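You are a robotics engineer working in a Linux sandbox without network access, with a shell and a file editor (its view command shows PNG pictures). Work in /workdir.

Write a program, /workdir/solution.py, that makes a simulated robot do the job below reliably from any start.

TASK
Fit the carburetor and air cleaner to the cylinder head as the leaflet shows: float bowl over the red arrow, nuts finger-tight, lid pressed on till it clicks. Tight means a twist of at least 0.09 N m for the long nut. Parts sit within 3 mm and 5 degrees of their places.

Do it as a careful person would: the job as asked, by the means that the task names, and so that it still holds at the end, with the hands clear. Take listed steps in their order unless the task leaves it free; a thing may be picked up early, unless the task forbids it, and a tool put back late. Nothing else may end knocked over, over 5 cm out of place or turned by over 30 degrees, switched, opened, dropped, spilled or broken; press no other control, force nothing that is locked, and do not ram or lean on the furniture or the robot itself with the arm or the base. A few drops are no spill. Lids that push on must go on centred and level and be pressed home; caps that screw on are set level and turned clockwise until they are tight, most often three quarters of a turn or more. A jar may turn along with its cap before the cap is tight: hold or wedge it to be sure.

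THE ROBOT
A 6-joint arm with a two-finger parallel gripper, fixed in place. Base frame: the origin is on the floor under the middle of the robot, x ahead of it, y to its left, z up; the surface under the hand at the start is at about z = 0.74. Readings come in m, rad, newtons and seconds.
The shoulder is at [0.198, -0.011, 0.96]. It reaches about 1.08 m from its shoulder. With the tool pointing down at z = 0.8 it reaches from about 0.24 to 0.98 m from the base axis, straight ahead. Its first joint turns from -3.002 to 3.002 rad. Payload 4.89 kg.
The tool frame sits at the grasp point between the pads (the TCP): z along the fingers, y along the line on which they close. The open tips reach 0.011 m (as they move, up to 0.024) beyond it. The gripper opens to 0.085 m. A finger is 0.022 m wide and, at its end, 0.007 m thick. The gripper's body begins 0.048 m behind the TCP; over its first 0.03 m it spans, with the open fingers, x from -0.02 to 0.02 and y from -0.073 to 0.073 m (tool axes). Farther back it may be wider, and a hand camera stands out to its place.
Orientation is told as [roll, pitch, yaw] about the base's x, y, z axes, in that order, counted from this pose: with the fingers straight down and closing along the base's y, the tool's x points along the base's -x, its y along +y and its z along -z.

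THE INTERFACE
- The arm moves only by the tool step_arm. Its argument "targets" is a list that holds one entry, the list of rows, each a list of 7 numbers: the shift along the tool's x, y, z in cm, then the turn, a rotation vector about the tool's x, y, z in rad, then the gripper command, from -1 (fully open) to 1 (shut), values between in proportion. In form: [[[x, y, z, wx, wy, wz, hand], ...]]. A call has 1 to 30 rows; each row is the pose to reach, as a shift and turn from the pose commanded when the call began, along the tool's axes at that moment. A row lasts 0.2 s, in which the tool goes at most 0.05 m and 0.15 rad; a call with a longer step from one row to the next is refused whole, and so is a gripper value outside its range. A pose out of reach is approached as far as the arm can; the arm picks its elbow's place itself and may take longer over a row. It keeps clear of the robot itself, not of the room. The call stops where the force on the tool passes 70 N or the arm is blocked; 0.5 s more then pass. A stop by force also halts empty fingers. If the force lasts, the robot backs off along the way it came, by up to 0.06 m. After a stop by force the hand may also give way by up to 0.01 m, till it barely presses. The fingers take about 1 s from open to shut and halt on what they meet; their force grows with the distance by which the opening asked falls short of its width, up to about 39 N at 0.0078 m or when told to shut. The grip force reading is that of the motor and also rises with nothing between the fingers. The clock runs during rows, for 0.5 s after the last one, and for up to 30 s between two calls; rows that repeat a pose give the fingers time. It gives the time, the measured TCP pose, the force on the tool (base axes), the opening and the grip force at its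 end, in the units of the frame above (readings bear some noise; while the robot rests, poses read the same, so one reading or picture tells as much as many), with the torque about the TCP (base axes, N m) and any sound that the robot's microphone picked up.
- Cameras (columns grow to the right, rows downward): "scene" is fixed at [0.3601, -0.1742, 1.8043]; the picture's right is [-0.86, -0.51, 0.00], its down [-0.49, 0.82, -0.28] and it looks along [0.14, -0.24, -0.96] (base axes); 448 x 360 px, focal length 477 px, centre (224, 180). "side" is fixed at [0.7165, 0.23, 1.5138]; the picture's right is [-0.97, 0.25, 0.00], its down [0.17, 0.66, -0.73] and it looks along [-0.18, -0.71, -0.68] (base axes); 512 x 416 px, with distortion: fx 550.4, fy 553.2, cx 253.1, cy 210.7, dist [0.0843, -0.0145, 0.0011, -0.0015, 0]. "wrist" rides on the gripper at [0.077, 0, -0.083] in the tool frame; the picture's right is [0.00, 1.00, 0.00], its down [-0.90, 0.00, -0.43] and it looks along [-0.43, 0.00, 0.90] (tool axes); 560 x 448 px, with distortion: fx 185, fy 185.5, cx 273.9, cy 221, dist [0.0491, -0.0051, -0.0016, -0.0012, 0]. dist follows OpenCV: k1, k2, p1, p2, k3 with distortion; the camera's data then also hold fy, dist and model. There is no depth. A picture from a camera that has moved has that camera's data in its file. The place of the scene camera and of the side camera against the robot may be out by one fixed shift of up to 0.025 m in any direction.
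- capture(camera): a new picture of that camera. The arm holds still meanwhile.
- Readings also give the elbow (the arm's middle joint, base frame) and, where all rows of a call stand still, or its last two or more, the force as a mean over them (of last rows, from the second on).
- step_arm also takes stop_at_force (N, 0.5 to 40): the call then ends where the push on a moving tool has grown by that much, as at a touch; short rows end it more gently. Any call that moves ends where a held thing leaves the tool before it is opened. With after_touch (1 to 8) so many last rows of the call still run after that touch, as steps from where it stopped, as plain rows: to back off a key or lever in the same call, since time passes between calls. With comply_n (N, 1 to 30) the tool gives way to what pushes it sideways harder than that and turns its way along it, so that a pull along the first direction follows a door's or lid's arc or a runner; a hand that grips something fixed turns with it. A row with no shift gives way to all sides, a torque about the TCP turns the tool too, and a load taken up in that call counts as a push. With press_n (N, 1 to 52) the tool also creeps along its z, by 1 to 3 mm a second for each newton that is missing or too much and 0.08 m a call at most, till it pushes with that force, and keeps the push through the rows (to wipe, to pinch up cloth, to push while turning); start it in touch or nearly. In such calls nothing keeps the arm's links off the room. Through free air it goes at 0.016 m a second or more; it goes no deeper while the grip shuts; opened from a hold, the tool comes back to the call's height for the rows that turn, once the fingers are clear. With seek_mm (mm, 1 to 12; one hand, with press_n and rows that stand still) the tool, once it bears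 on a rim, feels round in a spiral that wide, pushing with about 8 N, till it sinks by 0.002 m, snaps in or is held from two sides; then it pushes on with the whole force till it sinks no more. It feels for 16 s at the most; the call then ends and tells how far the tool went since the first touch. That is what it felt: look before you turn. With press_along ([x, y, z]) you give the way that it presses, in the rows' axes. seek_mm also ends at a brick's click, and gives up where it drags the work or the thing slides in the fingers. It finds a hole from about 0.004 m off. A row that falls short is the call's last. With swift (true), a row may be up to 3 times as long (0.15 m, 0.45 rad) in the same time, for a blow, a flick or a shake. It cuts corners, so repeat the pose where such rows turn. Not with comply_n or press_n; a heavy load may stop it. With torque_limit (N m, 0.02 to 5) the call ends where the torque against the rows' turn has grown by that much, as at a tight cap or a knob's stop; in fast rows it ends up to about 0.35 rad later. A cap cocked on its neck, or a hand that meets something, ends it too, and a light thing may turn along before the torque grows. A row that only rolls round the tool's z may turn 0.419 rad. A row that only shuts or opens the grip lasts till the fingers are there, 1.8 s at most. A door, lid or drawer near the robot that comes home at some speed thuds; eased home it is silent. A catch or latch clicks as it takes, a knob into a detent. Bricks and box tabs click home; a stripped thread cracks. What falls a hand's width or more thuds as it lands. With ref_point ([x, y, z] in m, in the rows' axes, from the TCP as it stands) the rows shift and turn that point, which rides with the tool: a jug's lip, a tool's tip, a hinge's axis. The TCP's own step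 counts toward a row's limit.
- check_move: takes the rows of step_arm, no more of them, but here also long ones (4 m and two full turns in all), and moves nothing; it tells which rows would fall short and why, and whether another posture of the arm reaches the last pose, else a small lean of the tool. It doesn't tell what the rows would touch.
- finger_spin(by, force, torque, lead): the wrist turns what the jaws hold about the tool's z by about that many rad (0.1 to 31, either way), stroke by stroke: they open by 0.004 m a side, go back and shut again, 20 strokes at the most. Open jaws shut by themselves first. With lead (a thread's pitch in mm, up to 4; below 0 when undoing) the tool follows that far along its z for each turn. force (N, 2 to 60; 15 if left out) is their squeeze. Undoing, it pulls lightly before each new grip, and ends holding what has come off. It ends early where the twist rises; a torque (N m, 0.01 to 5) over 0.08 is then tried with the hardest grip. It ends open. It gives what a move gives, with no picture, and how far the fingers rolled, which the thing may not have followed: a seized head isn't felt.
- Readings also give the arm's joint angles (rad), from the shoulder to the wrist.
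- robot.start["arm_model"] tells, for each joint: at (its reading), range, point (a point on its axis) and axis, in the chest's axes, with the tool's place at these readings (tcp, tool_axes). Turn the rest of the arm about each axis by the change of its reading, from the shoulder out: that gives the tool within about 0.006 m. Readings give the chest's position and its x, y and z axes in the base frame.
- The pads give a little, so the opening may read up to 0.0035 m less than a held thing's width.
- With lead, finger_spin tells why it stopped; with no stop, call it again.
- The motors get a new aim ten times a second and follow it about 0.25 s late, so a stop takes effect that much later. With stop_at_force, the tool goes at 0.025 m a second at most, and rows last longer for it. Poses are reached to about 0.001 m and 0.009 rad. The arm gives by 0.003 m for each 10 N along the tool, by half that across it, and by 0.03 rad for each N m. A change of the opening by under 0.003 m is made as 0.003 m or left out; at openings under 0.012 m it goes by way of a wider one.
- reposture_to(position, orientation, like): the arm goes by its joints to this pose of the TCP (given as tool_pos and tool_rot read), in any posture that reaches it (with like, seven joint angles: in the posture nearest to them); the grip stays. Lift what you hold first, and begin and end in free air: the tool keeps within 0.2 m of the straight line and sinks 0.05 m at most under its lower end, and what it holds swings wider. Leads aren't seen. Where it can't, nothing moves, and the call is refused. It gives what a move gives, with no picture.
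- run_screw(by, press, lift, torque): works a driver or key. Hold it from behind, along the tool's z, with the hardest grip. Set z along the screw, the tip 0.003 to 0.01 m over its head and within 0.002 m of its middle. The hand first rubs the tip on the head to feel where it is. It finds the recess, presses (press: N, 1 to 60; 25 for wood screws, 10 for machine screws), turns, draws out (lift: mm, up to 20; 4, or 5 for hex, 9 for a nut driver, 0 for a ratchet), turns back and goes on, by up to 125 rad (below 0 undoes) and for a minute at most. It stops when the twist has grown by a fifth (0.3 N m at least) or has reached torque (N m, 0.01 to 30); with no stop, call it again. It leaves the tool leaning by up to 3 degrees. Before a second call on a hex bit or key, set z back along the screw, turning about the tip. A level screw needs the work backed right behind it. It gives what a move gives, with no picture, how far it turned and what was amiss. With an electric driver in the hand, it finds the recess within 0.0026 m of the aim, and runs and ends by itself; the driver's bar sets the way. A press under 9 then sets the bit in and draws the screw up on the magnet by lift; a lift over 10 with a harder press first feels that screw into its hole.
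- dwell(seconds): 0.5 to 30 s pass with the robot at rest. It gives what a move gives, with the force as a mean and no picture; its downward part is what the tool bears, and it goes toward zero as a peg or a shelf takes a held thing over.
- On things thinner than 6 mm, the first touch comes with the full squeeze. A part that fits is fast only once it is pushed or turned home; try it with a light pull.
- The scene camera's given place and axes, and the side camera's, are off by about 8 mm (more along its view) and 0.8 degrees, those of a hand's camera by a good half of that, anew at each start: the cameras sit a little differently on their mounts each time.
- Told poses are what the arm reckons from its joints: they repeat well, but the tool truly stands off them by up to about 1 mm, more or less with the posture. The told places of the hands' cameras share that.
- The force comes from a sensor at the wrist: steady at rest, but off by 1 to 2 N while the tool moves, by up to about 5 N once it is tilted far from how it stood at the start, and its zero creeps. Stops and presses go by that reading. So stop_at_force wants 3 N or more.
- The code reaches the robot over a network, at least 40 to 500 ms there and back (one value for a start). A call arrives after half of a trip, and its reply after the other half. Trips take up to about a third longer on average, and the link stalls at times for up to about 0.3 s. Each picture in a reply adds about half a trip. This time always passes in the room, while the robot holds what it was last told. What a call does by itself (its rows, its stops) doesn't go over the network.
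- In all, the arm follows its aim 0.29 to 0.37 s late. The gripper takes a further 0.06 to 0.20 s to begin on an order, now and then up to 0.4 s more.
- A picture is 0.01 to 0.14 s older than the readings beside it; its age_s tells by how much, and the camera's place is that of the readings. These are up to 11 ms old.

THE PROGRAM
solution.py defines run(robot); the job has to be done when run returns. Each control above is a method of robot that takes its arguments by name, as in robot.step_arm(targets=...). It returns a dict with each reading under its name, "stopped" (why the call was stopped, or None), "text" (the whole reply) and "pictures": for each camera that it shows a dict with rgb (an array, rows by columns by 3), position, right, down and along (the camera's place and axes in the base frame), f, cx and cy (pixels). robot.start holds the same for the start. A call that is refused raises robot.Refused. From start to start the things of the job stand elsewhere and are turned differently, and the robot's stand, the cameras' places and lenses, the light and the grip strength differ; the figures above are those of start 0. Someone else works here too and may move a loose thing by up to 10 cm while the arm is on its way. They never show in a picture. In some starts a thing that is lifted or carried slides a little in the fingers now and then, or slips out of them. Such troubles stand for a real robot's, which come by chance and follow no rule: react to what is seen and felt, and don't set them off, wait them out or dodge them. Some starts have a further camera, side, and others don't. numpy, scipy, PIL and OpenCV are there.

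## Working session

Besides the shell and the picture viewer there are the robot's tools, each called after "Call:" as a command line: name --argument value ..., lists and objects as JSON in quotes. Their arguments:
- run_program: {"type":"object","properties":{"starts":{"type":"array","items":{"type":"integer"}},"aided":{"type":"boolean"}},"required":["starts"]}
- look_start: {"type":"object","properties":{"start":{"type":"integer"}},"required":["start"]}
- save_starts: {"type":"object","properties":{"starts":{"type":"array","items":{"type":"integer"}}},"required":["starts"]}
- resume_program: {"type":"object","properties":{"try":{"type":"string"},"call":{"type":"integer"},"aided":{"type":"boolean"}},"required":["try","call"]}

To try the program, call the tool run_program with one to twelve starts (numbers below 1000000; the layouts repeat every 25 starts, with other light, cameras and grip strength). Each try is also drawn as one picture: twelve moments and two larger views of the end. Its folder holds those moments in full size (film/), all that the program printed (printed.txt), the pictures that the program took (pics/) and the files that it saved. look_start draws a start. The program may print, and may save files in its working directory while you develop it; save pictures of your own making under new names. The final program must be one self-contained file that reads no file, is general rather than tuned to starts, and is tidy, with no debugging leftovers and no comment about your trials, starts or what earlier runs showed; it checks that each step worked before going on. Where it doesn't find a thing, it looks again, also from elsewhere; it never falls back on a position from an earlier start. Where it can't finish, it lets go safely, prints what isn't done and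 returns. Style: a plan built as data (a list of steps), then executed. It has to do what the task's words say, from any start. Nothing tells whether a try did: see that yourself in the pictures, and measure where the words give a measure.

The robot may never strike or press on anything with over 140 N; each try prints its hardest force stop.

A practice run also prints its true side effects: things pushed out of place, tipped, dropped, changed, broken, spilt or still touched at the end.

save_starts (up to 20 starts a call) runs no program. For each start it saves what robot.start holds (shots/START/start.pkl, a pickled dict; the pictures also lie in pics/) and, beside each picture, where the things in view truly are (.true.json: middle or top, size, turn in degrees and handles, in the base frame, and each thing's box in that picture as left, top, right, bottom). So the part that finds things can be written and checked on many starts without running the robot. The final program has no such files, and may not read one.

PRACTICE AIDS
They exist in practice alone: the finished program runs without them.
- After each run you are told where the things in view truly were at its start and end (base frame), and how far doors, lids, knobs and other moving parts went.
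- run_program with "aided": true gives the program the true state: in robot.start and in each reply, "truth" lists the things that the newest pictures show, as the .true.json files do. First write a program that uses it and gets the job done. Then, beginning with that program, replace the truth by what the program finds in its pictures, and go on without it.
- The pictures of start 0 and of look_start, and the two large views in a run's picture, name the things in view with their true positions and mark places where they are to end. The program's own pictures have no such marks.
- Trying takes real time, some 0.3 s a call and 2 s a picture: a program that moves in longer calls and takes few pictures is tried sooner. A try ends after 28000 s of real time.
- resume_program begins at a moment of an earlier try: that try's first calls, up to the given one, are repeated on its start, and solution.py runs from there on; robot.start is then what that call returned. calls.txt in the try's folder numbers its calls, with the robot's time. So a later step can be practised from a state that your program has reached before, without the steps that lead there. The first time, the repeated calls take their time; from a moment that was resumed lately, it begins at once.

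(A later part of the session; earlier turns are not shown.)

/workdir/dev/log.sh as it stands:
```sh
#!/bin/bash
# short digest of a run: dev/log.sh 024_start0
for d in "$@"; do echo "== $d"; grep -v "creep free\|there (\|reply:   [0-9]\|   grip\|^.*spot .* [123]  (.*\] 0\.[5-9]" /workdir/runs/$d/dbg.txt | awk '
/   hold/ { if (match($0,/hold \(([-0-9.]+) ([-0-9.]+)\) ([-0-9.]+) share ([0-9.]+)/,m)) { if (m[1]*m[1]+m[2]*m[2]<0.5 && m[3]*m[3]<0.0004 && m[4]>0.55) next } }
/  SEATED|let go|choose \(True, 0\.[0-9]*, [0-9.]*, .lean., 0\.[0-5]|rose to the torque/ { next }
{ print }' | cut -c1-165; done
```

Call:
run_program --starts '[7,9,11,12]' --aided true

```text
start 7: the program ran to its end; ended at 2264 s after 983 calls; force stops 0; side effects: none; picture: runs/050_start7/film.png
truly, at the start (base frame, m): port gasket middle [0.805, -0.19, 0.755], turned -159.0 degrees; insulator block middle [1.043, -0.268, 0.747], turned 126.0 degrees; carburetor gasket middle [0.829, -0.251, 0.755], turned -159.0 degrees; carburetor middle [0.964, -0.406, 0.766], turned 44.0 degrees; spacer plate middle [0.852, -0.311, 0.756], turned -159.0 degrees; air cleaner base middle [0.527, -0.613, 0.746], turned 167.0 degrees; pleated filter middle [0.381, -0.722, 0.754], turned 94.0 degrees; foam pad middle [0.809, -0.509, 0.744], turned -1.0 degrees; long nut middle [0.486, -0.709, 0.747], turned 151.0 degrees; long nut middle [0.502, -0.889, 0.747], turned 92.0 degrees; air cleaner lid middle [0.464, -0.386, 0.761], turned 111.0 degrees; gasket stand middle [0.829, -0.25, 0.747], turned -159.0 degrees
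truly, at the end (base frame, m): port gasket middle [0.682, -0.4, 0.805], turned -136.0 degrees; insulator block middle [0.691, -0.409, 0.812], turned -134.0 degrees; carburetor gasket middle [0.683, -0.4, 0.82], turned -134.0 degrees; carburetor middle [0.672, -0.392, 0.847], turned -136.0 degrees; spacer plate middle [0.683, -0.399, 0.875], turned -136.0 degrees; air cleaner base middle [0.682, -0.4, 0.883], turned -136.0 degrees; pleated filter middle [0.682, -0.401, 0.895], turned -135.0 degrees; foam pad middle [0.682, -0.4, 0.913], turned 45.0 degrees; long nut middle [0.698, -0.384, 0.89], turned 93.0 degrees; long nut middle [0.667, -0.415, 0.89], turned -8.0 degrees; air cleaner lid middle [0.682, -0.4, 0.902], turned -135.0 degrees; gasket stand middle [0.828, -0.251, 0.747], turned -159.0 degrees; carburetor leaflet middle [0.869, -0.705, 0.873], turned -135.0 degrees
port gasket: it is not seen in the fingers
port gasket: fitted
insulator block: it slipped in the fingers
insulator block: fitted
carburetor gasket: fitted
carburetor: fitted
spacer plate: fitted
air cleaner base: it slipped in the fingers
air cleaner base: fitted
long nut: fitted
long nut: it slipped in the fingers
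long nut: it slipped in the fingers
long nut: fitted
pleated filter: fitted
foam pad: fitted
air cleaner lid: fitted

start 9: the program ran to its end; ended at 1316 s after 564 calls; force stops 0; side effects: none; picture: runs/050_start9/film.png
truly, at the start (base frame, m): port gasket middle [0.749, -0.174, 0.755], turned -145.0 degrees; insulator block middle [0.888, -0.164, 0.747], turned -53.0 degrees; carburetor gasket middle [0.786, -0.228, 0.755], turned -145.0 degrees; carburetor middle [0.784, -0.046, 0.766], turned 142.0 degrees; spacer plate middle [0.824, -0.281, 0.756], turned -145.0 degrees; air cleaner base middle [0.611, -0.417, 0.746], turned 135.0 degrees; pleated filter middle [0.501, -0.569, 0.754], turned -74.0 degrees; foam pad middle [0.351, -0.347, 0.744], turned 62.0 degrees; long nut middle [0.55, -0.514, 0.747], turned 0.0 degrees; long nut middle [0.58, -0.723, 0.747], turned 159.0 degrees; air cleaner lid middle [0.481, -0.742, 0.761], turned 149.0 degrees
truly, at the end (base frame, m): port gasket middle [0.648, -0.293, 0.805], turned -135.0 degrees; insulator block middle [0.656, -0.302, 0.812], turned -135.0 degrees; carburetor gasket middle [0.647, -0.293, 0.82], turned -134.0 degrees; carburetor middle [0.636, -0.286, 0.847], turned -135.0 degrees; spacer plate middle [0.647, -0.293, 0.875], turned -135.0 degrees; air cleaner base middle [0.647, -0.293, 0.883], turned -135.0 degrees; pleated filter middle [0.647, -0.293, 0.895], turned 45.0 degrees; foam pad middle [0.647, -0.293, 0.913], turned -135.0 degrees; long nut middle [0.662, -0.278, 0.89], turned 64.0 degrees; long nut middle [0.632, -0.309, 0.89], turned 97.0 degrees; air cleaner lid middle [0.647, -0.293, 0.902], turned -135.0 degrees; gasket stand middle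 [0.786, -0.227, 0.747], turned -145.0 degrees; carburetor leaflet middle [0.83, -0.594, 0.873], turned -135.0 degrees
port gasket: fitted
insulator block: fitted
carburetor gasket: fitted
carburetor: fitted
spacer plate: fitted
air cleaner base: fitted
long nut: fitted
long nut: fitted
pleated filter: fitted
foam pad: fitted
air cleaner lid: fitted

start 11: the program ran to its end; ended at 1269 s after 519 calls; force stops 0; side effects: none; picture: runs/050_start11/film.png
truly, at the start (base frame, m): port gasket middle [0.398, 0.589, 0.755], turned -35.0 degrees; insulator block middle [0.285, 0.688, 0.747], turned 2.0 degrees; carburetor gasket middle [0.435, 0.642, 0.755], turned -35.0 degrees; carburetor middle [0.38, 0.834, 0.766], turned 131.0 degrees; spacer plate middle [0.473, 0.695, 0.756], turned -35.0 degrees; air cleaner base middle [0.649, 0.257, 0.746], turned -149.0 degrees; pleated filter middle [0.786, 0.22, 0.754], turned 142.0 degrees; foam pad middle [0.546, 0.594, 0.744], turned 148.0 degrees; long nut middle [0.705, 0.384, 0.747], turned 127.0 degrees; long nut middle [0.61, 0.452, 0.747], turned 145.0 degrees; air cleaner lid middle [0.809, 0.354, 0.761], turned -49.0 degrees; gasket stand middle [0.435, 0.641, 0.747], turned -35.0 degrees
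truly, at the end (base frame, m): port gasket middle [0.47, 0.47, 0.805], turned -45.0 degrees; insulator block middle [0.479, 0.479, 0.812], turned -46.0 degrees; carburetor gasket middle [0.47, 0.47, 0.82], turned -44.0 degrees; carburetor middle [0.463, 0.459, 0.847], turned -44.0 degrees; spacer plate middle [0.471, 0.471, 0.875], turned -45.0 degrees; air cleaner base middle [0.47, 0.47, 0.883], turned 135.0 degrees; pleated filter middle [0.47, 0.469, 0.895], turned 134.0 degrees; foam pad middle [0.47, 0.469, 0.913], turned 135.0 degrees; long nut middle [0.485, 0.455, 0.89], turned -85.0 degrees; long nut middle [0.455, 0.485, 0.89], turned 145.0 degrees; air cleaner lid middle [0.47, 0.47, 0.902], turned -45.0 degrees; gasket stand middle [0.435, 0.641, 0.747], turned -35.0 degrees; carburetor leaflet middle [0.788, 0.642, 0.873], turned -43.0 degrees
port gasket: fitted
insulator block: fitted
carburetor gasket: fitted
carburetor: fitted
spacer plate: fitted
air cleaner base: fitted
long nut: fitted
long nut: fitted
pleated filter: fitted
foam pad: fitted
air cleaner lid: fitted

start 12: the program ran to its end; ended at 1722 s after 717 calls; force stops 0; side effects: none; picture: runs/050_start12/film.png
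truly, at the start (base frame, m): port gasket middle [0.742, -0.188, 0.755], turned -116.0 degrees; insulator block middle [0.852, -0.099, 0.747], turned -125.0 degrees; carburetor gasket middle [0.8, -0.217, 0.755], turned -116.0 degrees; carburetor middle [0.93, -0.33, 0.766], turned -7.0 degrees; spacer plate middle [0.858, -0.246, 0.756], turned -116.0 degrees; air cleaner base middle [0.715, -0.404, 0.746], turned 1.0 degrees; pleated filter middle [0.251, -0.549, 0.754], turned -5.0 degrees; foam pad middle [0.399, -0.545, 0.744], turned 135.0 degrees; long nut middle [0.355, -0.639, 0.747], turned 58.0 degrees; long nut middle [0.377, -0.702, 0.747], turned -148.0 degrees; air cleaner lid middle [0.501, -0.426, 0.761], turned 75.0 degrees
truly, at the end (base frame, m): port gasket middle [0.647, -0.294, 0.805], turned -136.0 degrees; insulator block middle [0.656, -0.302, 0.812], turned -136.0 degrees; carburetor gasket middle [0.647, -0.294, 0.82], turned -136.0 degrees; carburetor middle [0.637, -0.286, 0.847], turned -136.0 degrees; spacer plate middle [0.648, -0.294, 0.875], turned -134.0 degrees; air cleaner base middle [0.647, -0.294, 0.883], turned 45.0 degrees; pleated filter middle [0.646, -0.294, 0.895], turned 46.0 degrees; foam pad middle [0.646, -0.295, 0.913], turned -135.0 degrees; long nut middle [0.662, -0.278, 0.89], turned 89.0 degrees; long nut middle [0.632, -0.309, 0.89], turned 92.0 degrees; air cleaner lid middle [0.647, -0.294, 0.902], turned -135.0 degrees; gasket stand middle [0.8, -0.217, 0.747], turned -117.0 degrees; carburetor leaflet middle [0.791, -0.627, 0.873], turned -139.0 degrees
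port gasket: fitted
insulator block: fitted
carburetor gasket: fitted
carburetor: fitted
spacer plate: it does not go on
spacer plate: fitted
air cleaner base: fitted
long nut: fitted
long nut: fitted
pleated filter: fitted
foam pad: fitted
air cleaner lid: fitted
```

```bash
cd /workdir && dev/log.sh 050_start7 050_start9 050_start11 050_start12
```

```text
== 050_start7
[77s p12] SURVEY [ 2.895 -3.971  5.429 -4.451 -2.822  1.282] 0.7401 (682.0 -400.6 740.1) rv(-0.000 -0.001 -2.356) 0.74 12 missing []
[109s p18]    hold (-1.0 -0.7) 0.001 share 0.66 0.66 n=199 TRUE (0.8 1.3 2.3) tilt 2
[120s p18]     creep TOUCH (-0.0 -0.2 148.4) 0.0 -0.2 -0.2 -0.1 1.3 4.1
[124s p18]     reply: stopped in row 5: touch as was asked; the co   (-0.4 0.6 141.1) [0.7, -0.1, -0.6] 0.0605
[125s p19]    hold (-0.7 -0.9) -0.007 share 0.33 0.37 n=199 TRUE (0.6 1.3 6.0) tilt 33
[135s p19]     reply: stopped in row 3: touch as was asked; the co   (-0.7 0.1 134.9) [-0.1, -0.4, 0.8] 0.0588
[135s p19]     creep TOUCH (-0.7 0.1 134.9) 1.0 -0.3 2.0 -4.0
[137s p20]    hold (-0.7 -0.9) -0.007 share 0.28 0.30 n=199 TRUE (1.2 0.2 9.1) tilt 30
[137s p20] !! TROUBLE set_on it is not seen in the fingers
[137s p20]   recover port gasket held (682.1 -399.8 891.7)
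[143s p20]   free place (804.9 -191.0 754.3) rv(-0.000 0.000 -2.775)
[148s p20]     reply: stopped in row 13: the held thing left the t thud  (-125.1 -72.8 129.7) [-0.2, -0.5, 0.2] 0.0581
[148s p20] !! TROUBLE move it slipped in the fingers
[171s p23] spot port gasket 3 FALLEN (716.1 -273.5 740.9) [-0 -0 135] 0.93 w24.2 /4.7 4s TRUE (716 -273 741) y135 t0
[200s p26] spot port gasket 4 FALLEN (716.2 -273.4 741.0) [2 0 136] 0.87 w31.9 /15.2 6s TRUE (716 -273 741) y135 t0
[200s p26]   choose (False, 3.95, 0.0344, 'lean', 0.92)
[230s p28]     creep TOUCH (-0.3 0.1 1.1) 0.1 0.6 2.9
[236s p29]   free place (804.9 -191.0 754.3) rv(-0.000 0.000 -2.775)
[261s p29]     reply: stopped in row 2: touch as was asked; the co   (-234.8 -60.9 15.3) [-0.6, -0.1, 0.2] 0.0343
[261s p29]     creep TOUCH (-234.8 -60.9 15.3) 0.4 0.6 0.8
[281s p32] spot port gasket 3 FALLEN (806.4 -190.5 753.8) [-1 -1 -153] 0.91 w23.6 /4.2 4s TRUE (807 -190 755) y-153 t0
[309s p35] spot port gasket 4 FALLEN (806.5 -190.6 754.1) [-0 0 27] 0.86 w31.6 /15.2 8s TRUE (807 -190 755) y-153 t0
[343s p40]    hold (-1.0 -0.8) 0.011 share 0.38 0.67 n=200 TRUE (0.9 0.1 1.5) tilt 2
[363s p40]     creep TOUCH (0.1 0.0 132.0) 0.0 -0.1 0.3 2.8
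[365s p41]    hold (-1.1 -1.4) -0.003 share 0.66 0.66 n=200 TRUE (0.8 -0.1 1.0) tilt 2
[372s p41]     creep TOUCH (0.0 -0.5 132.9) 0.2 0.4 2.9
[373s p42]    hold (-0.8 -1.7) -0.008 share 0.71 0.71 n=200 TRUE (1.2 0.1 0.2) tilt 2
[380s p42]     creep TOUCH (0.7 0.5 134.5) -0.1 1.4 4.5
[382s p43]    hold (-0.7 -1.9) -0.009 share 0.69 0.69 n=200 TRUE (0.5 -0.2 0.1) tilt 2
[432s p50]     reply: stopped in row 6: the held thing left the to   (-360.9 166.0 44.3) [-0.1, 0.2, 0.0] 0.0301
[432s p50] !! TROUBLE move it slipped in the fingers
[432s p50]   recover insulator block held (1048.6 -259.2 813.9)
[445s p53] spot insulator block 3 FALLEN (1052.0 -257.7 756.6) [179 3 -51] 0.54 w17.9 /21.2 26s TRUE (1045 -265 747) y126 t0
[476s p56] spot insulator block 4 FALLEN (1054.3 -258.3 739.5) [1 -1 127] 0.57 w27.0 /23.1 41s TRUE (1045 -265 747) y126 t0
[539s p61]     reply: stopped in row 2: touch as was asked; the co   (0.5 0.3 150.6) [0.0, 0.0, 0.1] 0.0336
[539s p61]     creep TOUCH (0.5 0.3 150.6) 0.4 0.1 -0.1 0.0 1.1
[550s p62]     creep TOUCH (0.1 0.0 150.7) 0.0 0.2 0.3 0.3 3.0
[562s p63]     reply: stopped in row 2: touch as was asked; the co   (1.1 0.4 150.5) [-0.1, -0.2, -0.5] 0.0336
[562s p63]     creep TOUCH (1.1 0.4 150.5) 0.3 0.0 -0.2 0.1 0.5
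[564s p64]    hold (-0.5 0.6) 0.005 share 0.70 0.70 n=274 TRUE (0.5 12.9 8.1) tilt 0
[573s p64]     creep TOUCH (-0.6 -0.3 150.1) 0.3 0.4 0.7 0.7 2.8
[575s p65]    hold (-0.5 0.5) 0.004 share 0.70 0.70 n=274 TRUE (0.9 12.1 8.0) tilt 0
[584s p65]     creep TOUCH (0.1 1.1 150.7) 0.3 0.3 0.1 0.2 3.8
[586s p66]    hold (-0.5 0.7) 0.003 share 0.74 0.74 n=274 TRUE (1.2 12.9 9.0) tilt 0
[596s p66]     creep TOUCH (-0.1 -1.0 150.5) 0.0 0.3 0.1 0.2 3.2
[598s p67]    hold (-0.6 0.6) 0.006 share 0.71 0.71 n=274 TRUE (1.7 12.8 8.3) tilt 0
[607s p67]     reply: stopped in row 2: touch as was asked; the co   (0.9 1.3 150.6) [0.0, 0.0, -0.2] 0.0336
[607s p67]     creep TOUCH (0.9 1.3 150.6) 0.3 0.2 0.1 0.1 0.7
[628s p68]     reply: stopped in row 2: touch as was asked; the co   (-0.8 -0.6 132.6) [-0.3, 0.2, -0.3] 0.0336
[628s p68]     creep TOUCH (-0.8 -0.6 132.6) 0.0 0.3 1.5 0.6
[630s p69]    hold (-0.6 0.6) 0.010 share 0.71 0.71 n=274 TRUE (0.8 13.1 8.6) tilt 1
[636s p69]     creep TOUCH (-1.0 -0.9 132.8) -0.8 0.5 2.7
[638s p70]    hold (-0.6 0.6) 0.013 share 0.65 0.65 n=274 TRUE (1.3 12.5 8.2) tilt 0
[642s p70]     creep TOUCH (-1.1 -1.0 137.0) 2.5
[644s p71]    hold (-0.5 0.5) 0.010 share 0.67 0.67 n=274 TRUE (1.1 12.6 8.8) tilt 1
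[650s p71]     creep TOUCH (-0.9 -0.8 132.5) 0.8 0.9 2.9
[652s p72]    hold (-0.6 0.5) 0.009 share 0.70 0.70 n=274 TRUE (1.3 12.4 8.2) tilt 0
[660s p72]     reply: stopped in row 3: touch as was asked; the co   (-1.2 -0.6 132.5) [0.1, 0.6, 0.1] 0.0336
[660s p72]     creep TOUCH (-1.2 -0.6 132.5) 0.0 1.2 1.6 0.9
[661s p73]    hold (-0.6 0.6) 0.011 share 0.69 0.69 n=274 TRUE (1.4 12.3 8.3) tilt 0
[665s p73]     creep TOUCH (-0.9 -0.9 137.1) 3.1
[667s p74]    hold (-0.5 0.5) 0.008 share 0.71 0.71 n=274 TRUE (1.4 12.6 8.2) tilt 0
[672s p74]     reply: stopped in row 3: touch as was asked; the co   (-1.2 -0.7 135.2) [0.8, 2.7, -1.9] 0.0336
[672s p74]     creep TOUCH (-1.2 -0.7 135.2) 1.4 -0.4
[674s p75]    hold (-0.5 0.5) 0.010 share 0.68 0.68 n=274 TRUE (1.3 12.2 8.1) tilt 0
[680s p75]     creep TOUCH (-1.1 -1.3 135.1) 1.4 2.4
[681s p76]    hold (-0.5 0.5) 0.012 share 0.66 0.66 n=274 TRUE (0.9 12.2 8.3) tilt 0
[688s p76]     reply: stopped in row 3: touch as was asked; the co   (-1.0 -0.9 134.0) [5.3, 0.1, -1.1] 0.0336
[688s p76]     creep TOUCH (-1.0 -0.9 134.0) 1.9 1.6 0.4
[697s p77]     reply: stopped in row 2: touch as was asked; the co   (-1.0 -0.7 132.5) [-0.5, -0.6, -0.8] 0.0336
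[697s p77]     creep TOUCH (-1.0 -0.7 132.5) 1.2 1.2 1.8 1.5
[706s p78]     creep TOUCH (-0.8 -0.5 132.5) 1.2 1.6 2.8
[708s p79]    hold (-0.5 0.5) 0.020 share 0.68 0.68 n=274 TRUE (1.2 12.3 8.4) tilt 0
[882s p96]     creep TOUCH (0.1 0.3 133.2) 0.2 0.4 3.2
[883s p97]    hold (0.2 -0.2) -0.023 share 0.70 0.70 n=548 TRUE (2.5 -13.4 26.2) tilt 0
[1009s p112]     reply: stopped in row 10: the held thing left the t   (-0.6 0.0 203.2) [-0.6, 0.1, -0.1] 0.0483
[1009s p112] !! TROUBLE move it slipped in the fingers
[1009s p112]   recover air cleaner base held (682.3 -400.1 969.9)
[1044s p117]   NOT SEATED air cleaner base (-0.0 -0.1 0.0) rv(0.000 0.001 2.356) 0.31 TRUE (608 -614 746) y86 t0
[1057s p120] spot air cleaner base 3 FALLEN (610.6 -575.5 749.3) [-13 3 -94] 0.30 w10.9 /10.3 25s TRUE (608 -614 746) y86 t0
[1108s p123] spot air cleaner base 4 FALLEN (607.9 -614.9 739.9) [0 -0 86] 0.58 w29.9 /22.5 23s TRUE (608 -614 746) y86 t0
[1563s p149]     reply: stopped in row 9: the held thing left the to thud  (298.5 113.1 144.4) [-0.3, 0.7, 0.8] 0.0053
[1563s p149] !! TROUBLE move it slipped in the fingers
[1563s p149]   recover long nut held (547.8 -672.3 905.0)
[1599s p152] spot long nut 3 FALLEN (694.7 -727.9 739.7) [19 1 -138] 0.72 w16.0 /12.8 15s TRUE (693 -725 747) y-47 t91
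[1619s p155] spot long nut 3 FALLEN (690.5 -722.9 740.9) [-40 4 -139] 0.88 w19.8 /19.2 16s TRUE (693 -725 747) y-47 t91
[1619s p155]   choose (False, 2.5, 0.0182, 'lean', 0.26)
[1658s p158]   free place (636.0 -610.1 740.6) rv(-0.000 -0.000 -2.933)
[1668s p158]     reply: stopped in row 6: the held thing left the to thud  (188.1 149.5 98.6) [0.1, 0.3, 0.8] 0.0101
[1668s p158] !! TROUBLE move it slipped in the fingers
[1668s p158]   recover long nut held (646.4 -641.1 860.1)
[1701s p161] spot long nut 3 FALLEN (527.4 -631.6 741.2) [-2 -7 96] 0.70 w15.8 /13.3 16s TRUE (527 -632 747) y12 t95
[1746s p164] spot long nut 3 FALLEN (526.8 -632.1 739.9) [-2 -5 101] 0.58 w12.6 /10.9 14s TRUE (527 -632 747) y12 t95
[1787s p169]    hold (0.9 0.3) 0.007 share 0.79 0.79 n=88 TRUE (-1.3 -0.2 7.3) tilt 2
[2037s p179]     creep TOUCH (0.9 0.1 147.4) -0.1 -0.2 -0.4 0.2 3.7
[2039s p180]    hold (-0.3 0.9) -0.009 share 0.66 0.66 n=132 TRUE (-0.3 -0.6 14.9) tilt 1
[2051s p180]     reply: stopped in row 3: touch as was asked; the co   (0.4 0.6 145.6) [-0.2, 0.6, 0.0] 0.0444
[2051s p180]     creep TOUCH (0.4 0.6 145.6) 0.1 -0.1 -0.2 -0.5 1.7 0.0
[2054s p181]    hold (-0.3 1.0) 0.005 share 0.68 0.68 n=132 TRUE (0.5 0.1 15.7) tilt 2
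[2065s p181]     creep TOUCH (1.4 0.2 145.9) -0.4 -0.5 -0.2 -0.1 1.6 3.9
[2068s p182]    hold (-0.3 1.1) 0.014 share 0.70 0.70 n=132 TRUE (-0.1 -0.8 15.6) tilt 2
[2082s p183]    hold (-0.2 1.0) 0.014 share 0.79 0.79 n=132 TRUE (-0.3 -0.6 15.2) tilt 1
[2124s p190]    hold (-0.0 1.3) 0.001 share 0.83 0.83 n=124 TRUE (0.9 0.4 4.4) tilt 0
[2132s p191]    hold (0.0 1.1) -0.002 share 0.78 0.78 n=124 TRUE (1.1 0.3 3.9) tilt 0
[2144s p192]    hold (-0.2 1.1) 0.001 share 0.79 0.79 n=124 TRUE (0.9 0.7 3.6) tilt 0
[2182s p199]    hold (-0.1 3.1) -0.002 share 0.38 0.78 n=130 TRUE (1.2 -0.4 22.3) tilt 0
[2191s p200]    hold (-0.4 3.1) -0.002 share 0.67 0.67 n=130 TRUE (0.3 -0.3 22.0) tilt 0
[2203s p200]     creep TOUCH (0.3 -0.4 146.4) 0.1 -0.1 0.3 0.1 2.8
[2206s p201]    hold (-0.4 3.1) -0.002 share 0.63 0.63 n=130 TRUE (0.0 -0.4 22.3) tilt 0
[2222s p202]    hold (-0.3 3.1) -0.001 share 0.67 0.67 n=130 TRUE (1.0 -0.1 22.7) tilt 1
[2248s p204]     reply: stopped in row 4: touch as was asked; the co   (681.1 -400.9 948.5) [0.5, 0.3, 0.9] 0.0304
[2251s p204]     reply:  snap  (681.1 -401.1 946.7) [-3.0, 2.6, 20.4] 0.0315
== 050_start9
[72s p12] SURVEY [-1.606 -0.143  1.721  0.989 -1.322  2.006] 0.7404 (648.2 -292.6 739.5) rv(0.001 -0.001 -2.356) 0.82 12 missing []
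[263s p35]     creep TOUCH (-0.4 0.5 135.0) 0.2 2.2
[792s p78]   choose (False, 2.02, 0.0182, 'lean', 0.0)
[816s p81]   free place (565.8 -669.6 741.0) rv(0.000 0.000 -0.391)
[909s p89]     reply: stopped in row 2: touch as was asked; the co   (21.4 -0.0 147.8) [-2.2, 1.8, 1.4] 0.014
[909s p89]     creep TOUCH (21.4 -0.0 147.8) -0.1 -0.1 -0.3 -0.2 -0.2 0.1
[911s p89]     creep TOUCH (21.4 -0.0 147.9) 2.4
[1188s p107]    hold (0.0 1.1) -0.004 share 0.90 0.90 n=121 TRUE (-0.8 0.2 4.5) tilt 0
[1199s p108]    hold (0.1 1.2) -0.006 share 0.87 0.87 n=121 TRUE (1.3 0.2 5.0) tilt 0
[1210s p109]    hold (0.1 1.1) -0.009 share 0.89 0.89 n=121 TRUE (1.7 0.1 4.3) tilt 0
[1302s p120]     reply: stopped in row 5: touch as was asked; the co   (648.1 -292.9 948.6) [-1.5, 0.1, 1.9] 0.0307
[1305s p120]     reply:  snap  (648.0 -293.0 947.3) [-4.0, 1.9, 19.8] 0.0276
[1306s p120]     reply: stopped in row 4: the held thing left the to   (647.9 -292.8 968.5) [-1.6, -0.3, 0.1] 0.0299
== 050_start11
[74s p12] SURVEY [-2.856 -4.388 -3.207  0.666 -2.902 -1.197] 0.7396 (469.2 471.3 738.8) rv(0.000 0.000 -0.785) 0.81 12 missing []
[865s p82]     creep TOUCH (21.0 0.4 148.1) -0.5 -0.5 -0.3 -0.6 0.0 2.6
[1146s p100]    hold (0.0 0.9) -0.001 share 0.88 0.88 n=115 TRUE (-1.8 0.6 5.3) tilt 0
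[1153s p101]    hold (-0.0 1.1) -0.002 share 0.86 0.86 n=115 TRUE (-2.0 0.1 5.3) tilt 0
[1165s p102]    hold (-0.1 1.1) -0.004 share 0.91 0.91 n=115 TRUE (-2.0 0.3 4.7) tilt 0
[1254s p113]     reply: stopped in row 4: touch as was asked; the co   (469.4 470.7 948.0) [1.3, -0.7, 0.8] 0.03
[1257s p113]     reply:  snap  (469.3 470.7 946.5) [-1.8, -4.0, 21.3] 0.0309
== 050_start12
[82s p12] SURVEY [-2.944 -2.582 -4.676  0.391  2.779  0.688] 0.7396 (647.0 -294.6 739.0) rv(-0.000 -0.000 -2.356) 0.77 12 missing []
[226s p27]     creep TOUCH (-0.0 -0.5 132.6) 0.4 0.5 2.8
[314s p36]     reply: stopped in row 2: touch as was asked; the co   (0.1 0.1 133.9) [0.0, -0.1, 1.0] 0.0612
[314s p36]     creep TOUCH (0.1 0.1 133.9) 0.3 0.9 0.2
[361s p41] spot carburetor 2  (928.0 -318.7 738.3) [0 0 -7] 0.40 w14.9 /9.3 2s TRUE (930 -330 766) y-7 t0
[420s p46]     creep TOUCH (0.6 -0.2 133.3) 0.1 -0.4 2.8
[430s p47]     reply: stopped in row 2: touch as was asked; the co   (0.5 0.2 133.1) [0.3, -1.3, -2.1] 0.0589
[430s p47]     creep TOUCH (0.5 0.2 133.1) 0.2 0.5 0.8
[432s p48]    hold (-0.1 0.1) -0.021 share 0.65 0.65 n=558 TRUE (2.2 -13.3 28.2) tilt 0
[440s p48]     creep TOUCH (0.6 0.1 132.9) 0.2 0.1 4.0
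[442s p49]    hold (-0.1 0.1) -0.025 share 0.65 0.65 n=558 TRUE (2.6 -14.1 27.6) tilt 0
[510s p57]    hold (-0.2 -0.5) -0.010 share 0.51 0.51 n=200 TRUE (0.8 0.7 2.6) tilt 1
[520s p57]     creep TOUCH (0.3 -0.2 152.3) -0.2 0.0 0.4 3.5
[522s p58]    hold (-0.1 -0.7) -0.017 share 0.53 0.53 n=200 TRUE (0.9 0.1 2.3) tilt 1
[532s p58]     creep TOUCH (-0.4 -0.0 152.2) 0.1 0.3 0.4 3.2
[534s p59]    hold (0.0 -0.9) -0.029 share 0.52 0.53 n=200 TRUE (0.8 0.7 2.2) tilt 1
[544s p59]     creep TOUCH (0.7 0.7 152.1) -0.3 -0.1 -0.3 2.6
[547s p60]    hold (0.3 -1.0) -0.037 share 0.52 0.52 n=200 TRUE (1.1 0.5 2.4) tilt 0
[557s p60]     creep TOUCH (-0.8 0.3 152.2) -0.1 0.1 0.2 3.5
[559s p61]    hold (0.3 -1.2) -0.043 share 0.47 0.47 n=200 TRUE (0.1 0.2 2.1) tilt 0
[569s p61]     reply: stopped in row 2: touch as was asked; the co   (0.1 1.2 152.4) [0.2, 0.3, 1.1] 0.0585
[569s p61]     creep TOUCH (0.1 1.2 152.4) 0.0 0.4 0.4 1.0
[571s p62]    hold (0.3 -1.2) -0.046 share 0.45 0.45 n=200 TRUE (0.5 -0.2 3.1) tilt 1
[581s p62]     creep TOUCH (-0.1 -1.2 152.4) 0.0 0.2 0.8 2.9
[584s p63]    hold (0.3 -1.3) -0.052 share 0.48 0.48 n=200 TRUE (0.5 0.2 2.5) tilt 0
[594s p63]     reply: stopped in row 2: touch as was asked; the co   (0.9 1.4 152.4) [-0.2, -0.8, 0.4] 0.0585
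[594s p63]     creep TOUCH (0.9 1.4 152.4) 0.6 0.5 0.4 0.5
[596s p64]    hold (0.3 -1.4) -0.054 share 0.48 0.49 n=200 TRUE (0.3 -0.6 1.8) tilt 1
[606s p64]     creep TOUCH (-1.3 -0.9 152.5) 0.0 -0.3 0.3 3.5
[608s p65]    hold (0.4 -1.6) -0.057 share 0.52 0.52 n=200 TRUE (0.7 -0.4 2.2) tilt 0
[618s p65]     reply: stopped in row 2: touch as was asked; the co   (0.8 -0.9 152.8) [-0.1, -0.3, 0.8] 0.0585
[618s p65]     creep TOUCH (0.8 -0.9 152.8) -0.5 -0.3 -0.3 0.4
[620s p66]    hold (0.4 -1.6) -0.060 share 0.53 0.54 n=200 TRUE (0.6 -0.3 1.9) tilt 0
[630s p66]     reply: stopped in row 2: touch as was asked; the co   (-1.0 1.0 152.8) [0.3, 0.0, 0.6] 0.0585
[630s p66]     creep TOUCH (-1.0 1.0 152.8) 0.2 0.1 -0.7 0.3
[633s p67]    hold (0.4 -1.6) -0.061 share 0.48 0.50 n=200 TRUE (0.9 -0.7 1.9) tilt 1
[643s p67]     reply: stopped in row 2: touch as was asked; the co   (1.7 -0.3 152.7) [0.5, -0.2, 0.4] 0.0585
[643s p67]     creep TOUCH (1.7 -0.3 152.7) 0.4 0.1 -0.2 0.0
[645s p68]    hold (0.4 -1.6) -0.060 share 0.52 0.53 n=200 TRUE (0.7 0.2 2.0) tilt 1
[655s p68]     reply: stopped in row 2: touch as was asked; the co   (-1.8 0.1 152.9) [0.4, -0.1, 0.5] 0.0585
[655s p68]     creep TOUCH (-1.8 0.1 152.9) -0.4 -1.1 -0.6 -0.2
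[658s p69]    hold (0.4 -1.7) -0.062 share 0.51 0.51 n=200 TRUE (0.8 -0.2 2.0) tilt 1
[668s p69]     reply: stopped in row 2: touch as was asked; the co   (-0.5 1.7 152.8) [0.4, -0.4, 0.6] 0.0585
[668s p69]     creep TOUCH (-0.5 1.7 152.8) 0.3 0.2 0.0 0.4
[670s p70]    hold (0.4 -1.8) -0.063 share 0.52 0.52 n=200 TRUE (0.5 0.2 2.1) tilt 1
[680s p70]     creep TOUCH (-0.3 -1.6 152.5) 0.1 0.6 0.5 4.0
[680s p70] !! TROUBLE set_on it does not go on
[680s p70]   recover spacer plate held (647.1 -294.6 906.4)
[684s p70]   free place (799.6 -217.5 753.2) rv(0.000 0.000 1.111)
[698s p70]     reply: stopped in row 2: touch as was asked; the co   (-162.5 53.5 14.5) [0.3, -0.5, 0.3] 0.0585
[698s p70]     creep TOUCH (-162.5 53.5 14.5) 0.3 -0.2 0.2
[720s p73] spot spacer plate 3 FALLEN (799.8 -218.1 753.8) [1 0 70] 0.97 w25.2 /6.0 3s TRUE (800 -217 756) y-110 t0
[751s p76] spot spacer plate 4 FALLEN (799.9 -218.1 753.3) [-0 0 70] 0.88 w32.1 /16.7 5s TRUE (800 -217 756) y-110 t0
[967s p99]     reply: stopped in row 2: touch as was asked; the co   (-21.7 -0.0 149.4) [-1.2, 2.1, -0.7] 0.014
[967s p99]     creep TOUCH (-21.7 -0.0 149.4) 0.4 -0.3 -0.2 0.1 -0.1
[969s p100]    hold (0.5 0.6) -0.005 share 0.70 0.70 n=89 TRUE (-1.4 -0.1 7.8) tilt 0
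[1259s p112]    hold (0.6 0.7) -0.001 share 0.80 0.80 n=86 TRUE (-2.1 0.1 7.6) tilt 1
[1273s p112]     reply: stopped in row 2: touch as was asked; the co   (21.2 0.1 146.3) [-0.9, 1.2, -2.2] 0.0137
[1273s p112]     creep TOUCH (21.2 0.1 146.3) -0.1 -0.1 -0.4 -0.3 -0.3 -1.1
[1575s p130]    hold (0.0 1.0) -0.002 share 0.90 0.90 n=109 TRUE (0.1 -0.6 5.0) tilt 0
[1585s p131]    hold (-0.0 1.1) -0.003 share 0.80 0.80 n=109 TRUE (-0.6 -1.4 4.8) tilt 0
[1599s p132]    hold (-0.1 1.0) -0.004 share 0.86 0.86 n=109 TRUE (-0.1 -0.7 4.8) tilt 0
[1706s p143]     reply: stopped in row 4: touch as was asked; the co   (646.5 -295.3 947.8) [0.7, -0.3, 2.1] 0.0308
[1709s p143]     reply:  snap  (646.8 -295.0 946.4) [-2.5, 2.5, 19.9] 0.0277
[1710s p143]     reply: stopped in row 4: the held thing left the to   (647.0 -295.0 969.7) [0.0, 0.0, 0.5] 0.03
```

```bash
cd /workdir && grep -n "SHOULDER_Z\|^SLIDING\|^SWINGING\|^LYING\|^STACKED\|^LOOSE\|^RAISED\|^TUMBLED\|^LEVEL" src/*.py | head -20; grep -h "creep TOUCH" runs/0[3-5]*/dbg.txt | awk '{ if (match($0,/TOUCH \(([-0-9.]+) ([-0-9.]+) ([-0-9.]+)\)/,m)) { if (m[1]*m[1]<9 && m[2]*m[2]<9 && m[3]>100) print int(m[3]) } }' | sort -n | uniq -c | tr '\n' ';'; echo; sed -n 1,200p src/d_find.py
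```

```text
src/c_model.py:224:SHOULDER_Z = 134.0              # below this the studs are thicker
src/d_find.py:4:LYING = np.array([0.01, 0.01, 0.0005, 0.002, 0.002, 0.2])
src/d_find.py:5:TUMBLED = np.array([0.01, 0.01, 0.0005, 0.002, 0.002, 0.01])
src/d_find.py:6:RAISED = np.array([0.01, 0.01, 0.002, 0.01, 0.01, 0.2])
src/d_find.py:7:LOOSE = np.array([0.01, 0.01, 0.008, 0.15, 0.15, 0.2])
src/d_find.py:8:STACKED = np.array([0.002, 0.002, 0.001, 0.03, 0.03, 0.05])
src/d_find.py:9:LEVEL = np.array([0.002, 0.002, 0.0005, 0.002, 0.002, 0.05])
src/d_find.py:10:SLIDING = np.array([0.001, 0.0001, 0.001, 0.001, 0.02, 0.005])
src/d_find.py:11:SWINGING = np.array([0.001, 0.0001, 0.001, 0.02, 0.06, 0.04])
src/g_job.py:496:        if step.seat < SHOULDER_Z - 6:
src/g_job.py:497:            goal = self.feel_past(step, goal, SHOULDER_Z, SHOULDER_Z + 4, 0.7 * FEELING)
     10 132;      7 133;      3 134;      3 135;      2 137;      2 145;      1 146;      1 147;      1 148;      9 150;      1 151;     14 152;
# ---------------------------------------------------------------- finding and fitting

# How far a guess may be off, along and about x, y and z.
LYING = np.array([0.01, 0.01, 0.0005, 0.002, 0.002, 0.2])
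TUMBLED = np.array([0.01, 0.01, 0.0005, 0.002, 0.002, 0.01])
RAISED = np.array([0.01, 0.01, 0.002, 0.01, 0.01, 0.2])
LOOSE = np.array([0.01, 0.01, 0.008, 0.15, 0.15, 0.2])
STACKED = np.array([0.002, 0.002, 0.001, 0.03, 0.03, 0.05])
LEVEL = np.array([0.002, 0.002, 0.0005, 0.002, 0.002, 0.05])
SLIDING = np.array([0.001, 0.0001, 0.001, 0.001, 0.02, 0.005])
SWINGING = np.array([0.001, 0.0001, 0.001, 0.02, 0.06, 0.04])


def tint(log_colours):
    red, green, blue = np.moveaxis(log_colours, -1, 0)
    return np.stack([(red + green + blue) / 3, red - green, blue - green], -1)


def bench_colour(views, middle, z):
    sheet = Sheet(middle, 0.2, 0.3, 0.004, bearing(middle))
    laid = [sheet.lay(view, z) for view in views]
    return np.median(np.concatenate([tint(colours[sharp > 0]) for colours, sharp in laid]), 0)


def colours_at(points, views, bench):
    """The median tint of each point that is in view."""
    seen = np.full((len(views), len(points), 3), np.nan)
    for row, view in zip(seen, views):
        pixels = view.project(points)
        row[view.sees(pixels)] = (tint(view.sample(view.log, pixels)) - bench)[view.sees(pixels)]
    return np.nanmedian(seen[:, np.isfinite(seen[..., 0]).any(0)], 0) if np.isfinite(seen).any() else seen[0, :0]


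def colour_match(model, pose, views, bench):
    """From 0 to 1: how well the pictures show the model's colours on what faces up at this pose."""
    marks, hues = {}, {}
    for surface in model.patches:
        points = surface.points[surface.normals @ pose.R[2] > 0.6]
        points = points[~model.edges.hidden(points, pose.R[2])]
        seen = colours_at(pose(points), views, bench) if len(points) else []
        if len(seen) > 2:
            middle, spread = COLOURS[surface.colour]
            off_hue = np.median(seen, 0)[1:] - hues.setdefault(surface.colour, np.median(seen, 0)[1:])
            marks.setdefault(surface.colour, []).extend(
                1 / (1 + np.sum(((seen - middle) / spread) ** 4, 1) + (np.linalg.norm(off_hue) / 0.1) ** 4))
    return float(np.prod([np.mean(mark) for mark in marks.values()]) ** (1 / len(marks))) if marks else 0.0


def edge_field(views, sheet, z):
    """Edge directions (as doubled angles) on the plane at height z, averaged over the pictures."""
    total, weight = 0.0, 0.0
    for view in views:
        colours, sharpness = sheet.lay(view, z)
        colours = cv2.GaussianBlur(tint(colours) * np.float32([1, 1.5, 1.5]), (0, 0), 0.7)
        slope = cv2.Sobel(colours, -1, 1, 0, scale=1 / 8) + 1j * cv2.Sobel(colours, -1, 0, 1, scale=1 / 8)
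        total = total + sharpness ** 2 * np.sum(slope ** 2, -1) / (np.sum(np.abs(slope) ** 2, -1) + 0.04 ** 2)
        weight = weight + sharpness ** 2
    return total / (weight + 0.02)


def peaks(score, count, apart):
    """The cells (column, row) of the highest local maxima."""
    rows, columns = np.nonzero((score >= cv2.dilate(score, np.ones((apart, apart)))) & (score > 0))
    order = np.argsort(-score[rows, columns])[:count]
    return np.column_stack([columns[order], rows[order]])


def layers(model, lie):
    """The level edges that show from above when the model lies so, in the fullest bands of height."""
    up = lie.R[2]
    points, along, _ = model.edges.seen_from(10 * up)
    keep = np.abs(along @ up) < 0.7
    for aside in (*lie.R[:2], *-lie.R[:2]):
        keep &= ~model.edges.hidden(points, unit(up + 0.4 * aside), 0.0015)
    points, along = lie(points[keep]), along[keep] @ lie.R.T
    found, total = [], len(points)
    while len(found) < 4 and len(points) > 0.12 * total:
        near = np.abs(points[:, 2] - points[:, 2:]) < 0.004
        band = near[near.sum(1).argmax()]
        found.append((points[band], np.arctan2(along[band, 1], along[band, 0])))
        points, along = points[~band], along[~band]
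    return found


def search(model, lie, views, sheet, bench, avoid):
    """The poses on the sheet at which the model, at the height and tilt of `lie`, is most like the pictures."""
    bands = layers(model, lie)
    total = sum(len(points) for points, _ in bands)
    span = max(np.linalg.norm(points[:, :2], axis=1).max() for points, _ in bands) / sheet.step
    half = int(span) + 2
    fields = [edge_field(views, sheet, points[:, 2].mean()) for points, _ in bands]
    planes = [[cv2.GaussianBlur(part.astype(np.float32), (0, 0), 0.7) for part in (field.real, field.imag)]
              for field in fields]
    sweep = np.pi if model.symmetric and abs(lie.R[2, 2]) > 0.999 else 2 * np.pi
    best, best_angle = np.zeros((2,) + fields[0].shape, np.float32)
    for angle in np.linspace(0, sweep, int(sweep * span / 1.8) + 1, endpoint=False):
        score = 0
        for (points, directions), pair in zip(bands, planes):
            cells = np.round(points @ turn_z(angle).T / sheet.step).astype(int) + half
            for plane, wave in zip(pair, (np.cos, np.sin)):
                kernel = np.zeros((2 * half + 1, 2 * half + 1), np.float32)
                np.add.at(kernel, (cells[:, 1], cells[:, 0]), -wave(2 * (directions + angle)) / total)
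                score = score + cv2.filter2D(plane, -1, kernel, borderType=cv2.BORDER_CONSTANT)
        best_angle[score > best] = angle
        best = np.maximum(best, score)
    for piece in avoid:
        best *= piece.distance(sheet.point(sheet.cells, lie(model.corners)[:, 2].min() + 0.006)) > 0
    found = []
    for (column, row), flip in product(peaks(best, 24, 9), (0.0, np.pi)[:2 - model.symmetric]):
        pose = Pose.flat(sheet.point([column, row], 0), sheet.frame.yaw + best_angle[row, column] + flip) @ lie
        found.append((float(best[row, column]) * (0.1 + 0.9 * colour_match(model, pose, views, bench)), pose))
    return sorted(found, key=lambda entry: -entry[0])[:4]


def nearest_edges(edges, pose, view, reach):
    """For each edge point in view: where the picture shows an edge within `reach` pixels, and how clearly."""
    points, along, outward = edges.seen_from(pose.inverse()(view.camera.p))
    pixels = view.project(pose(points))
    across = unit(view.project(pose(points + along * 1e-4)) - pixels)[:, ::-1] * [1, -1]
    across *= np.where(np.sum(across * (view.project(pose(points + outward * 1e-4)) - pixels), 1) < 0, -1, 1)[:, None]
    offsets = np.arange(-reach - 1, reach + 1.01, 0.5)
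    path = pixels[:, None] + across[:, None] * offsets[:, None]
    sideways = across[:, None, ::-1] * [0.7, -0.7]
    profile = sum(view.sample(view.soft, path + k * sideways) for k in (-1, 0, 1)) / 3
    slope = np.linalg.norm(profile[:, 2:] - profile[:, :-2], axis=2)
    before, here, after = slope[:, :-2], slope[:, 1:-1], slope[:, 2:]
    merit = here / (here + 0.1) * ((here >= before) & (here > after)) / (1 + (offsets[2:-2] / reach) ** 2)
    pick = np.arange(len(points)), merit.argmax(1)
    bow = np.minimum(before[pick] - 2 * here[pick] + after[pick], -1e-6)
    shift = offsets[2:-2][pick[1]] + np.clip(0.25 * (before[pick] - after[pick]) / bow, -0.25, 0.25)
    clarity = (merit[pick] > 0) * here[pick] ** 2 / (here[pick] ** 2 + 0.04 ** 2)
    shown = view.sees(pixels)
    return points[shown], (pixels + across * shift[:, None])[shown], across[shown], clarity[shown]


def fit(edges, guess, views, slack, axes=np.eye(3)):
    """Lays the edges on the pictures.  Gives the pose, and the share of the edges that the pictures show there."""
    def posed(x):
        return Pose(guess.p + axes @ x[:3], turn(axes @ x[3:6]) @ guess.R)

    slack = np.r_[slack, 0.3]           # the last unknown is how much blur widens the thing, in pixels
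    state, share = np.zeros(7), 0.0
    for reach in (4, 3, 2, 1.5, 1.5):
        found = [(view, *nearest_edges(edges, posed(state), view, reach)) for view in views]
        clarity = np.concatenate([entry[4] for entry in found])
        if len(clarity) < 20:
            return guess, 0.0

        def gaps(x):
            pose = posed(x)
            return np.concatenate([np.sum((view.project(pose(points)) - pixels) * across, 1) + x[6]
                                   for view, points, pixels, across, _ in found])

        for _ in range(3):
            gap = gaps(state)
            nudges = np.diag([1e-5] * 7)
            slopes = np.column_stack([gaps(state + nudge) - gap for nudge in nudges]) / 1e-5 * slack
            weight = clarity / (1 + (gap / (0.3 * reach)) ** 2) ** 2
            state += slack * np.linalg.solve(slopes.T @ (slopes * weight[:, None]) + np.eye(7),
                                             -slopes.T @ (gap * weight) - state / slack)
        share = float(np.mean(clarity * (np.abs(gaps(state)) < 0.8)))
    return posed(state), share


@dataclass
class Sighting:
    pose: Pose
    like: float                 # from 0 to 1: how much the pictures look like the model there
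    weight: float               # grows with the edges that this explains, too


def sighting(model, guess, views, bench, slack):
    pose, share = fit(model.edges, guess, views, slack)
    like = share * np.sqrt(colour_match(model, pose, views, bench))
    shown = sum(len(model.edges.seen_from(pose.inverse()(view.camera.p))[0]) for view in views)
    return Sighting(pose, like, like * np.sqrt(shown))


def spot(model, lies, views, sheet, bench, slack, avoid=(), slanted=()):
    """The best sighting of the model on the sheet, in about one of these lies.  Slanted views only help to judge."""
    guesses = [entry for lie in lies for entry in search(model, lie, views, sheet, bench, avoid)]
    guesses = [pose for _, pose in sorted(guesses, key=lambda entry: -entry[0])[:min(3 + len(lies), 40)]]
    floors = np.array([lie(model.corners)[:, 2].min() for lie in lies])
    alikes = [ORIGIN] + [alike for alike in model.alikes if slack is LOOSE or alike.tilt < 0.1]
    if slack is LOOSE:
        middle = ORIGIN.shifted(model.centre)
        alikes += [middle @ Pose(0.005 * way[:3], turn(0.14 * way[3:])) @ middle.inverse()
                   for way in (*np.eye(6)[2:5], *-np.eye(6)[2:5])]
    found = [Sighting(ORIGIN, 0.0, 0.0)]
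    for leaders in (3, 1, 0):
        for guess in guesses:
            seen = sighting(model, guess, [*views, *slanted], bench, slack)
            afloat = np.abs(floors - seen.pose(model.corners)[:, 2].min()).min()
            trust = np.interp(afloat, [0.002, 0.008], [1, 0.75])
            found.append(Sighting(seen.pose, trust * seen.like, trust * seen.weight))
        found.sort(key=lambda seen: -seen.weight)
        guesses = [seen.pose @ alike for seen in found[:leaders] for alike in alikes]
    return found[0]
```

```bash
cd /workdir && cat dev/rv.py; grep -n "p5[3-7]\]" runs/050_start12/dbg.txt | cut -c1-170
```

```text
# helpers to look at a debug run
exec(open('/workdir/dev/lib.py').read())
class Run:
    def __init__(s,d):
        if not os.path.isdir(str(d)): d=glob.glob(f'/workdir/runs/{int(d):03d}_*')[0]
        s.d=d; s.D=pickle.load(open(d+'/dbg.pkl','rb')); s.files=sorted(glob.glob(d+'/pics/*_wrist.png'),key=lambda f:int(os.path.basename(f).split('_')[0]))
        s.files=s.files[len(s.files)-len(s.D['pics']):]
        s.fix,s.z,s.bench=s.D['fix'],s.D['z'],s.D['bench']; s.head=s.D['head'] and Pose(*s.D['head'])
    def view(s,n):
        p,R,o=s.D['pics'][n-1][:3]; pic=loadpic(s.files[n-1])
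        if s.d.split('/')[-1]<'019':
            p0,R0=s.D['pics'][28][:2]; t=View(pic).told@(Pose(p0,R0).inverse()@View(loadpic(s.files[28])).told).inverse(); p,R=t.p,t.R
        return View(pic,s.fix,Pose(p,R),o)
def crop(v,centre,half=60,scale=4,things=()):
    c=v.project(np.array(centre)); x0,y0=int(c[0])-half,int(c[1])-half
    im=cv2.warpAffine(v.rgb,np.float32([[scale,0,-x0*scale+(scale-1)/2],[0,scale,-y0*scale+(scale-1)/2]]),(int(2*half*scale),)*2,flags=cv2.INTER_CUBIC)
    for m,pose,col in things:
        pts=m.edges.seen_from(pose.inverse()(v.camera.p))[0]
        for u in v.project(pose(pts)):
            cv2.circle(im,(int((u[0]-x0+.5)*scale),int((u[1]-y0+.5)*scale)),1,col,-1)
    return im
def P(p,rv): return Pose(np.array(p)*MM,turn(rv))
class FakeRobot:
    def __init__(s,start): s.start=start
class Replay:
    """runs Job.survey on the stored pictures of a run"""
    def __new__(c,r,start=0):
        j=Job(FakeRobot(pickle.load(open(f'/workdir/shots/{start%25}/start.pkl','rb')))); n=[0]
        def look():
            n[0]+=1; v=r.view(n[0]); v.correct(j.hand.fix); j.hand.pose=v.tool; return v
        j.hand.look=look; j.travel=lambda *a,**k:None; j.n=n
        return j
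72:[489s p53]    there (858.1 -246.8 753.2) rv(0.000 0.000 1.107) 0.73 
73:[497s p53]     creep free (0.4 -0.1 -0.2) 0.0 0.1 0.0
74:[497s p54]    there (857.9 -246.6 752.6) rv(0.001 0.000 1.112) 0.61 
75:[501s p54]    grip 0.0548 -> 0.0589 17.3 [0.5, -0.5, 1.2]
76:[504s p56]    hold (0.1 -0.1) -0.009 share 0.64 0.64 n=200 TRUE (0.7 -0.4 3.0) tilt 0
77:[510s p57]    hold (-0.2 -0.5) -0.010 share 0.51 0.51 n=200 TRUE (0.8 0.7 2.6) tilt 1
78:[520s p57]     creep TOUCH (0.3 -0.2 152.3) -0.2 0.0 0.4 3.5
```

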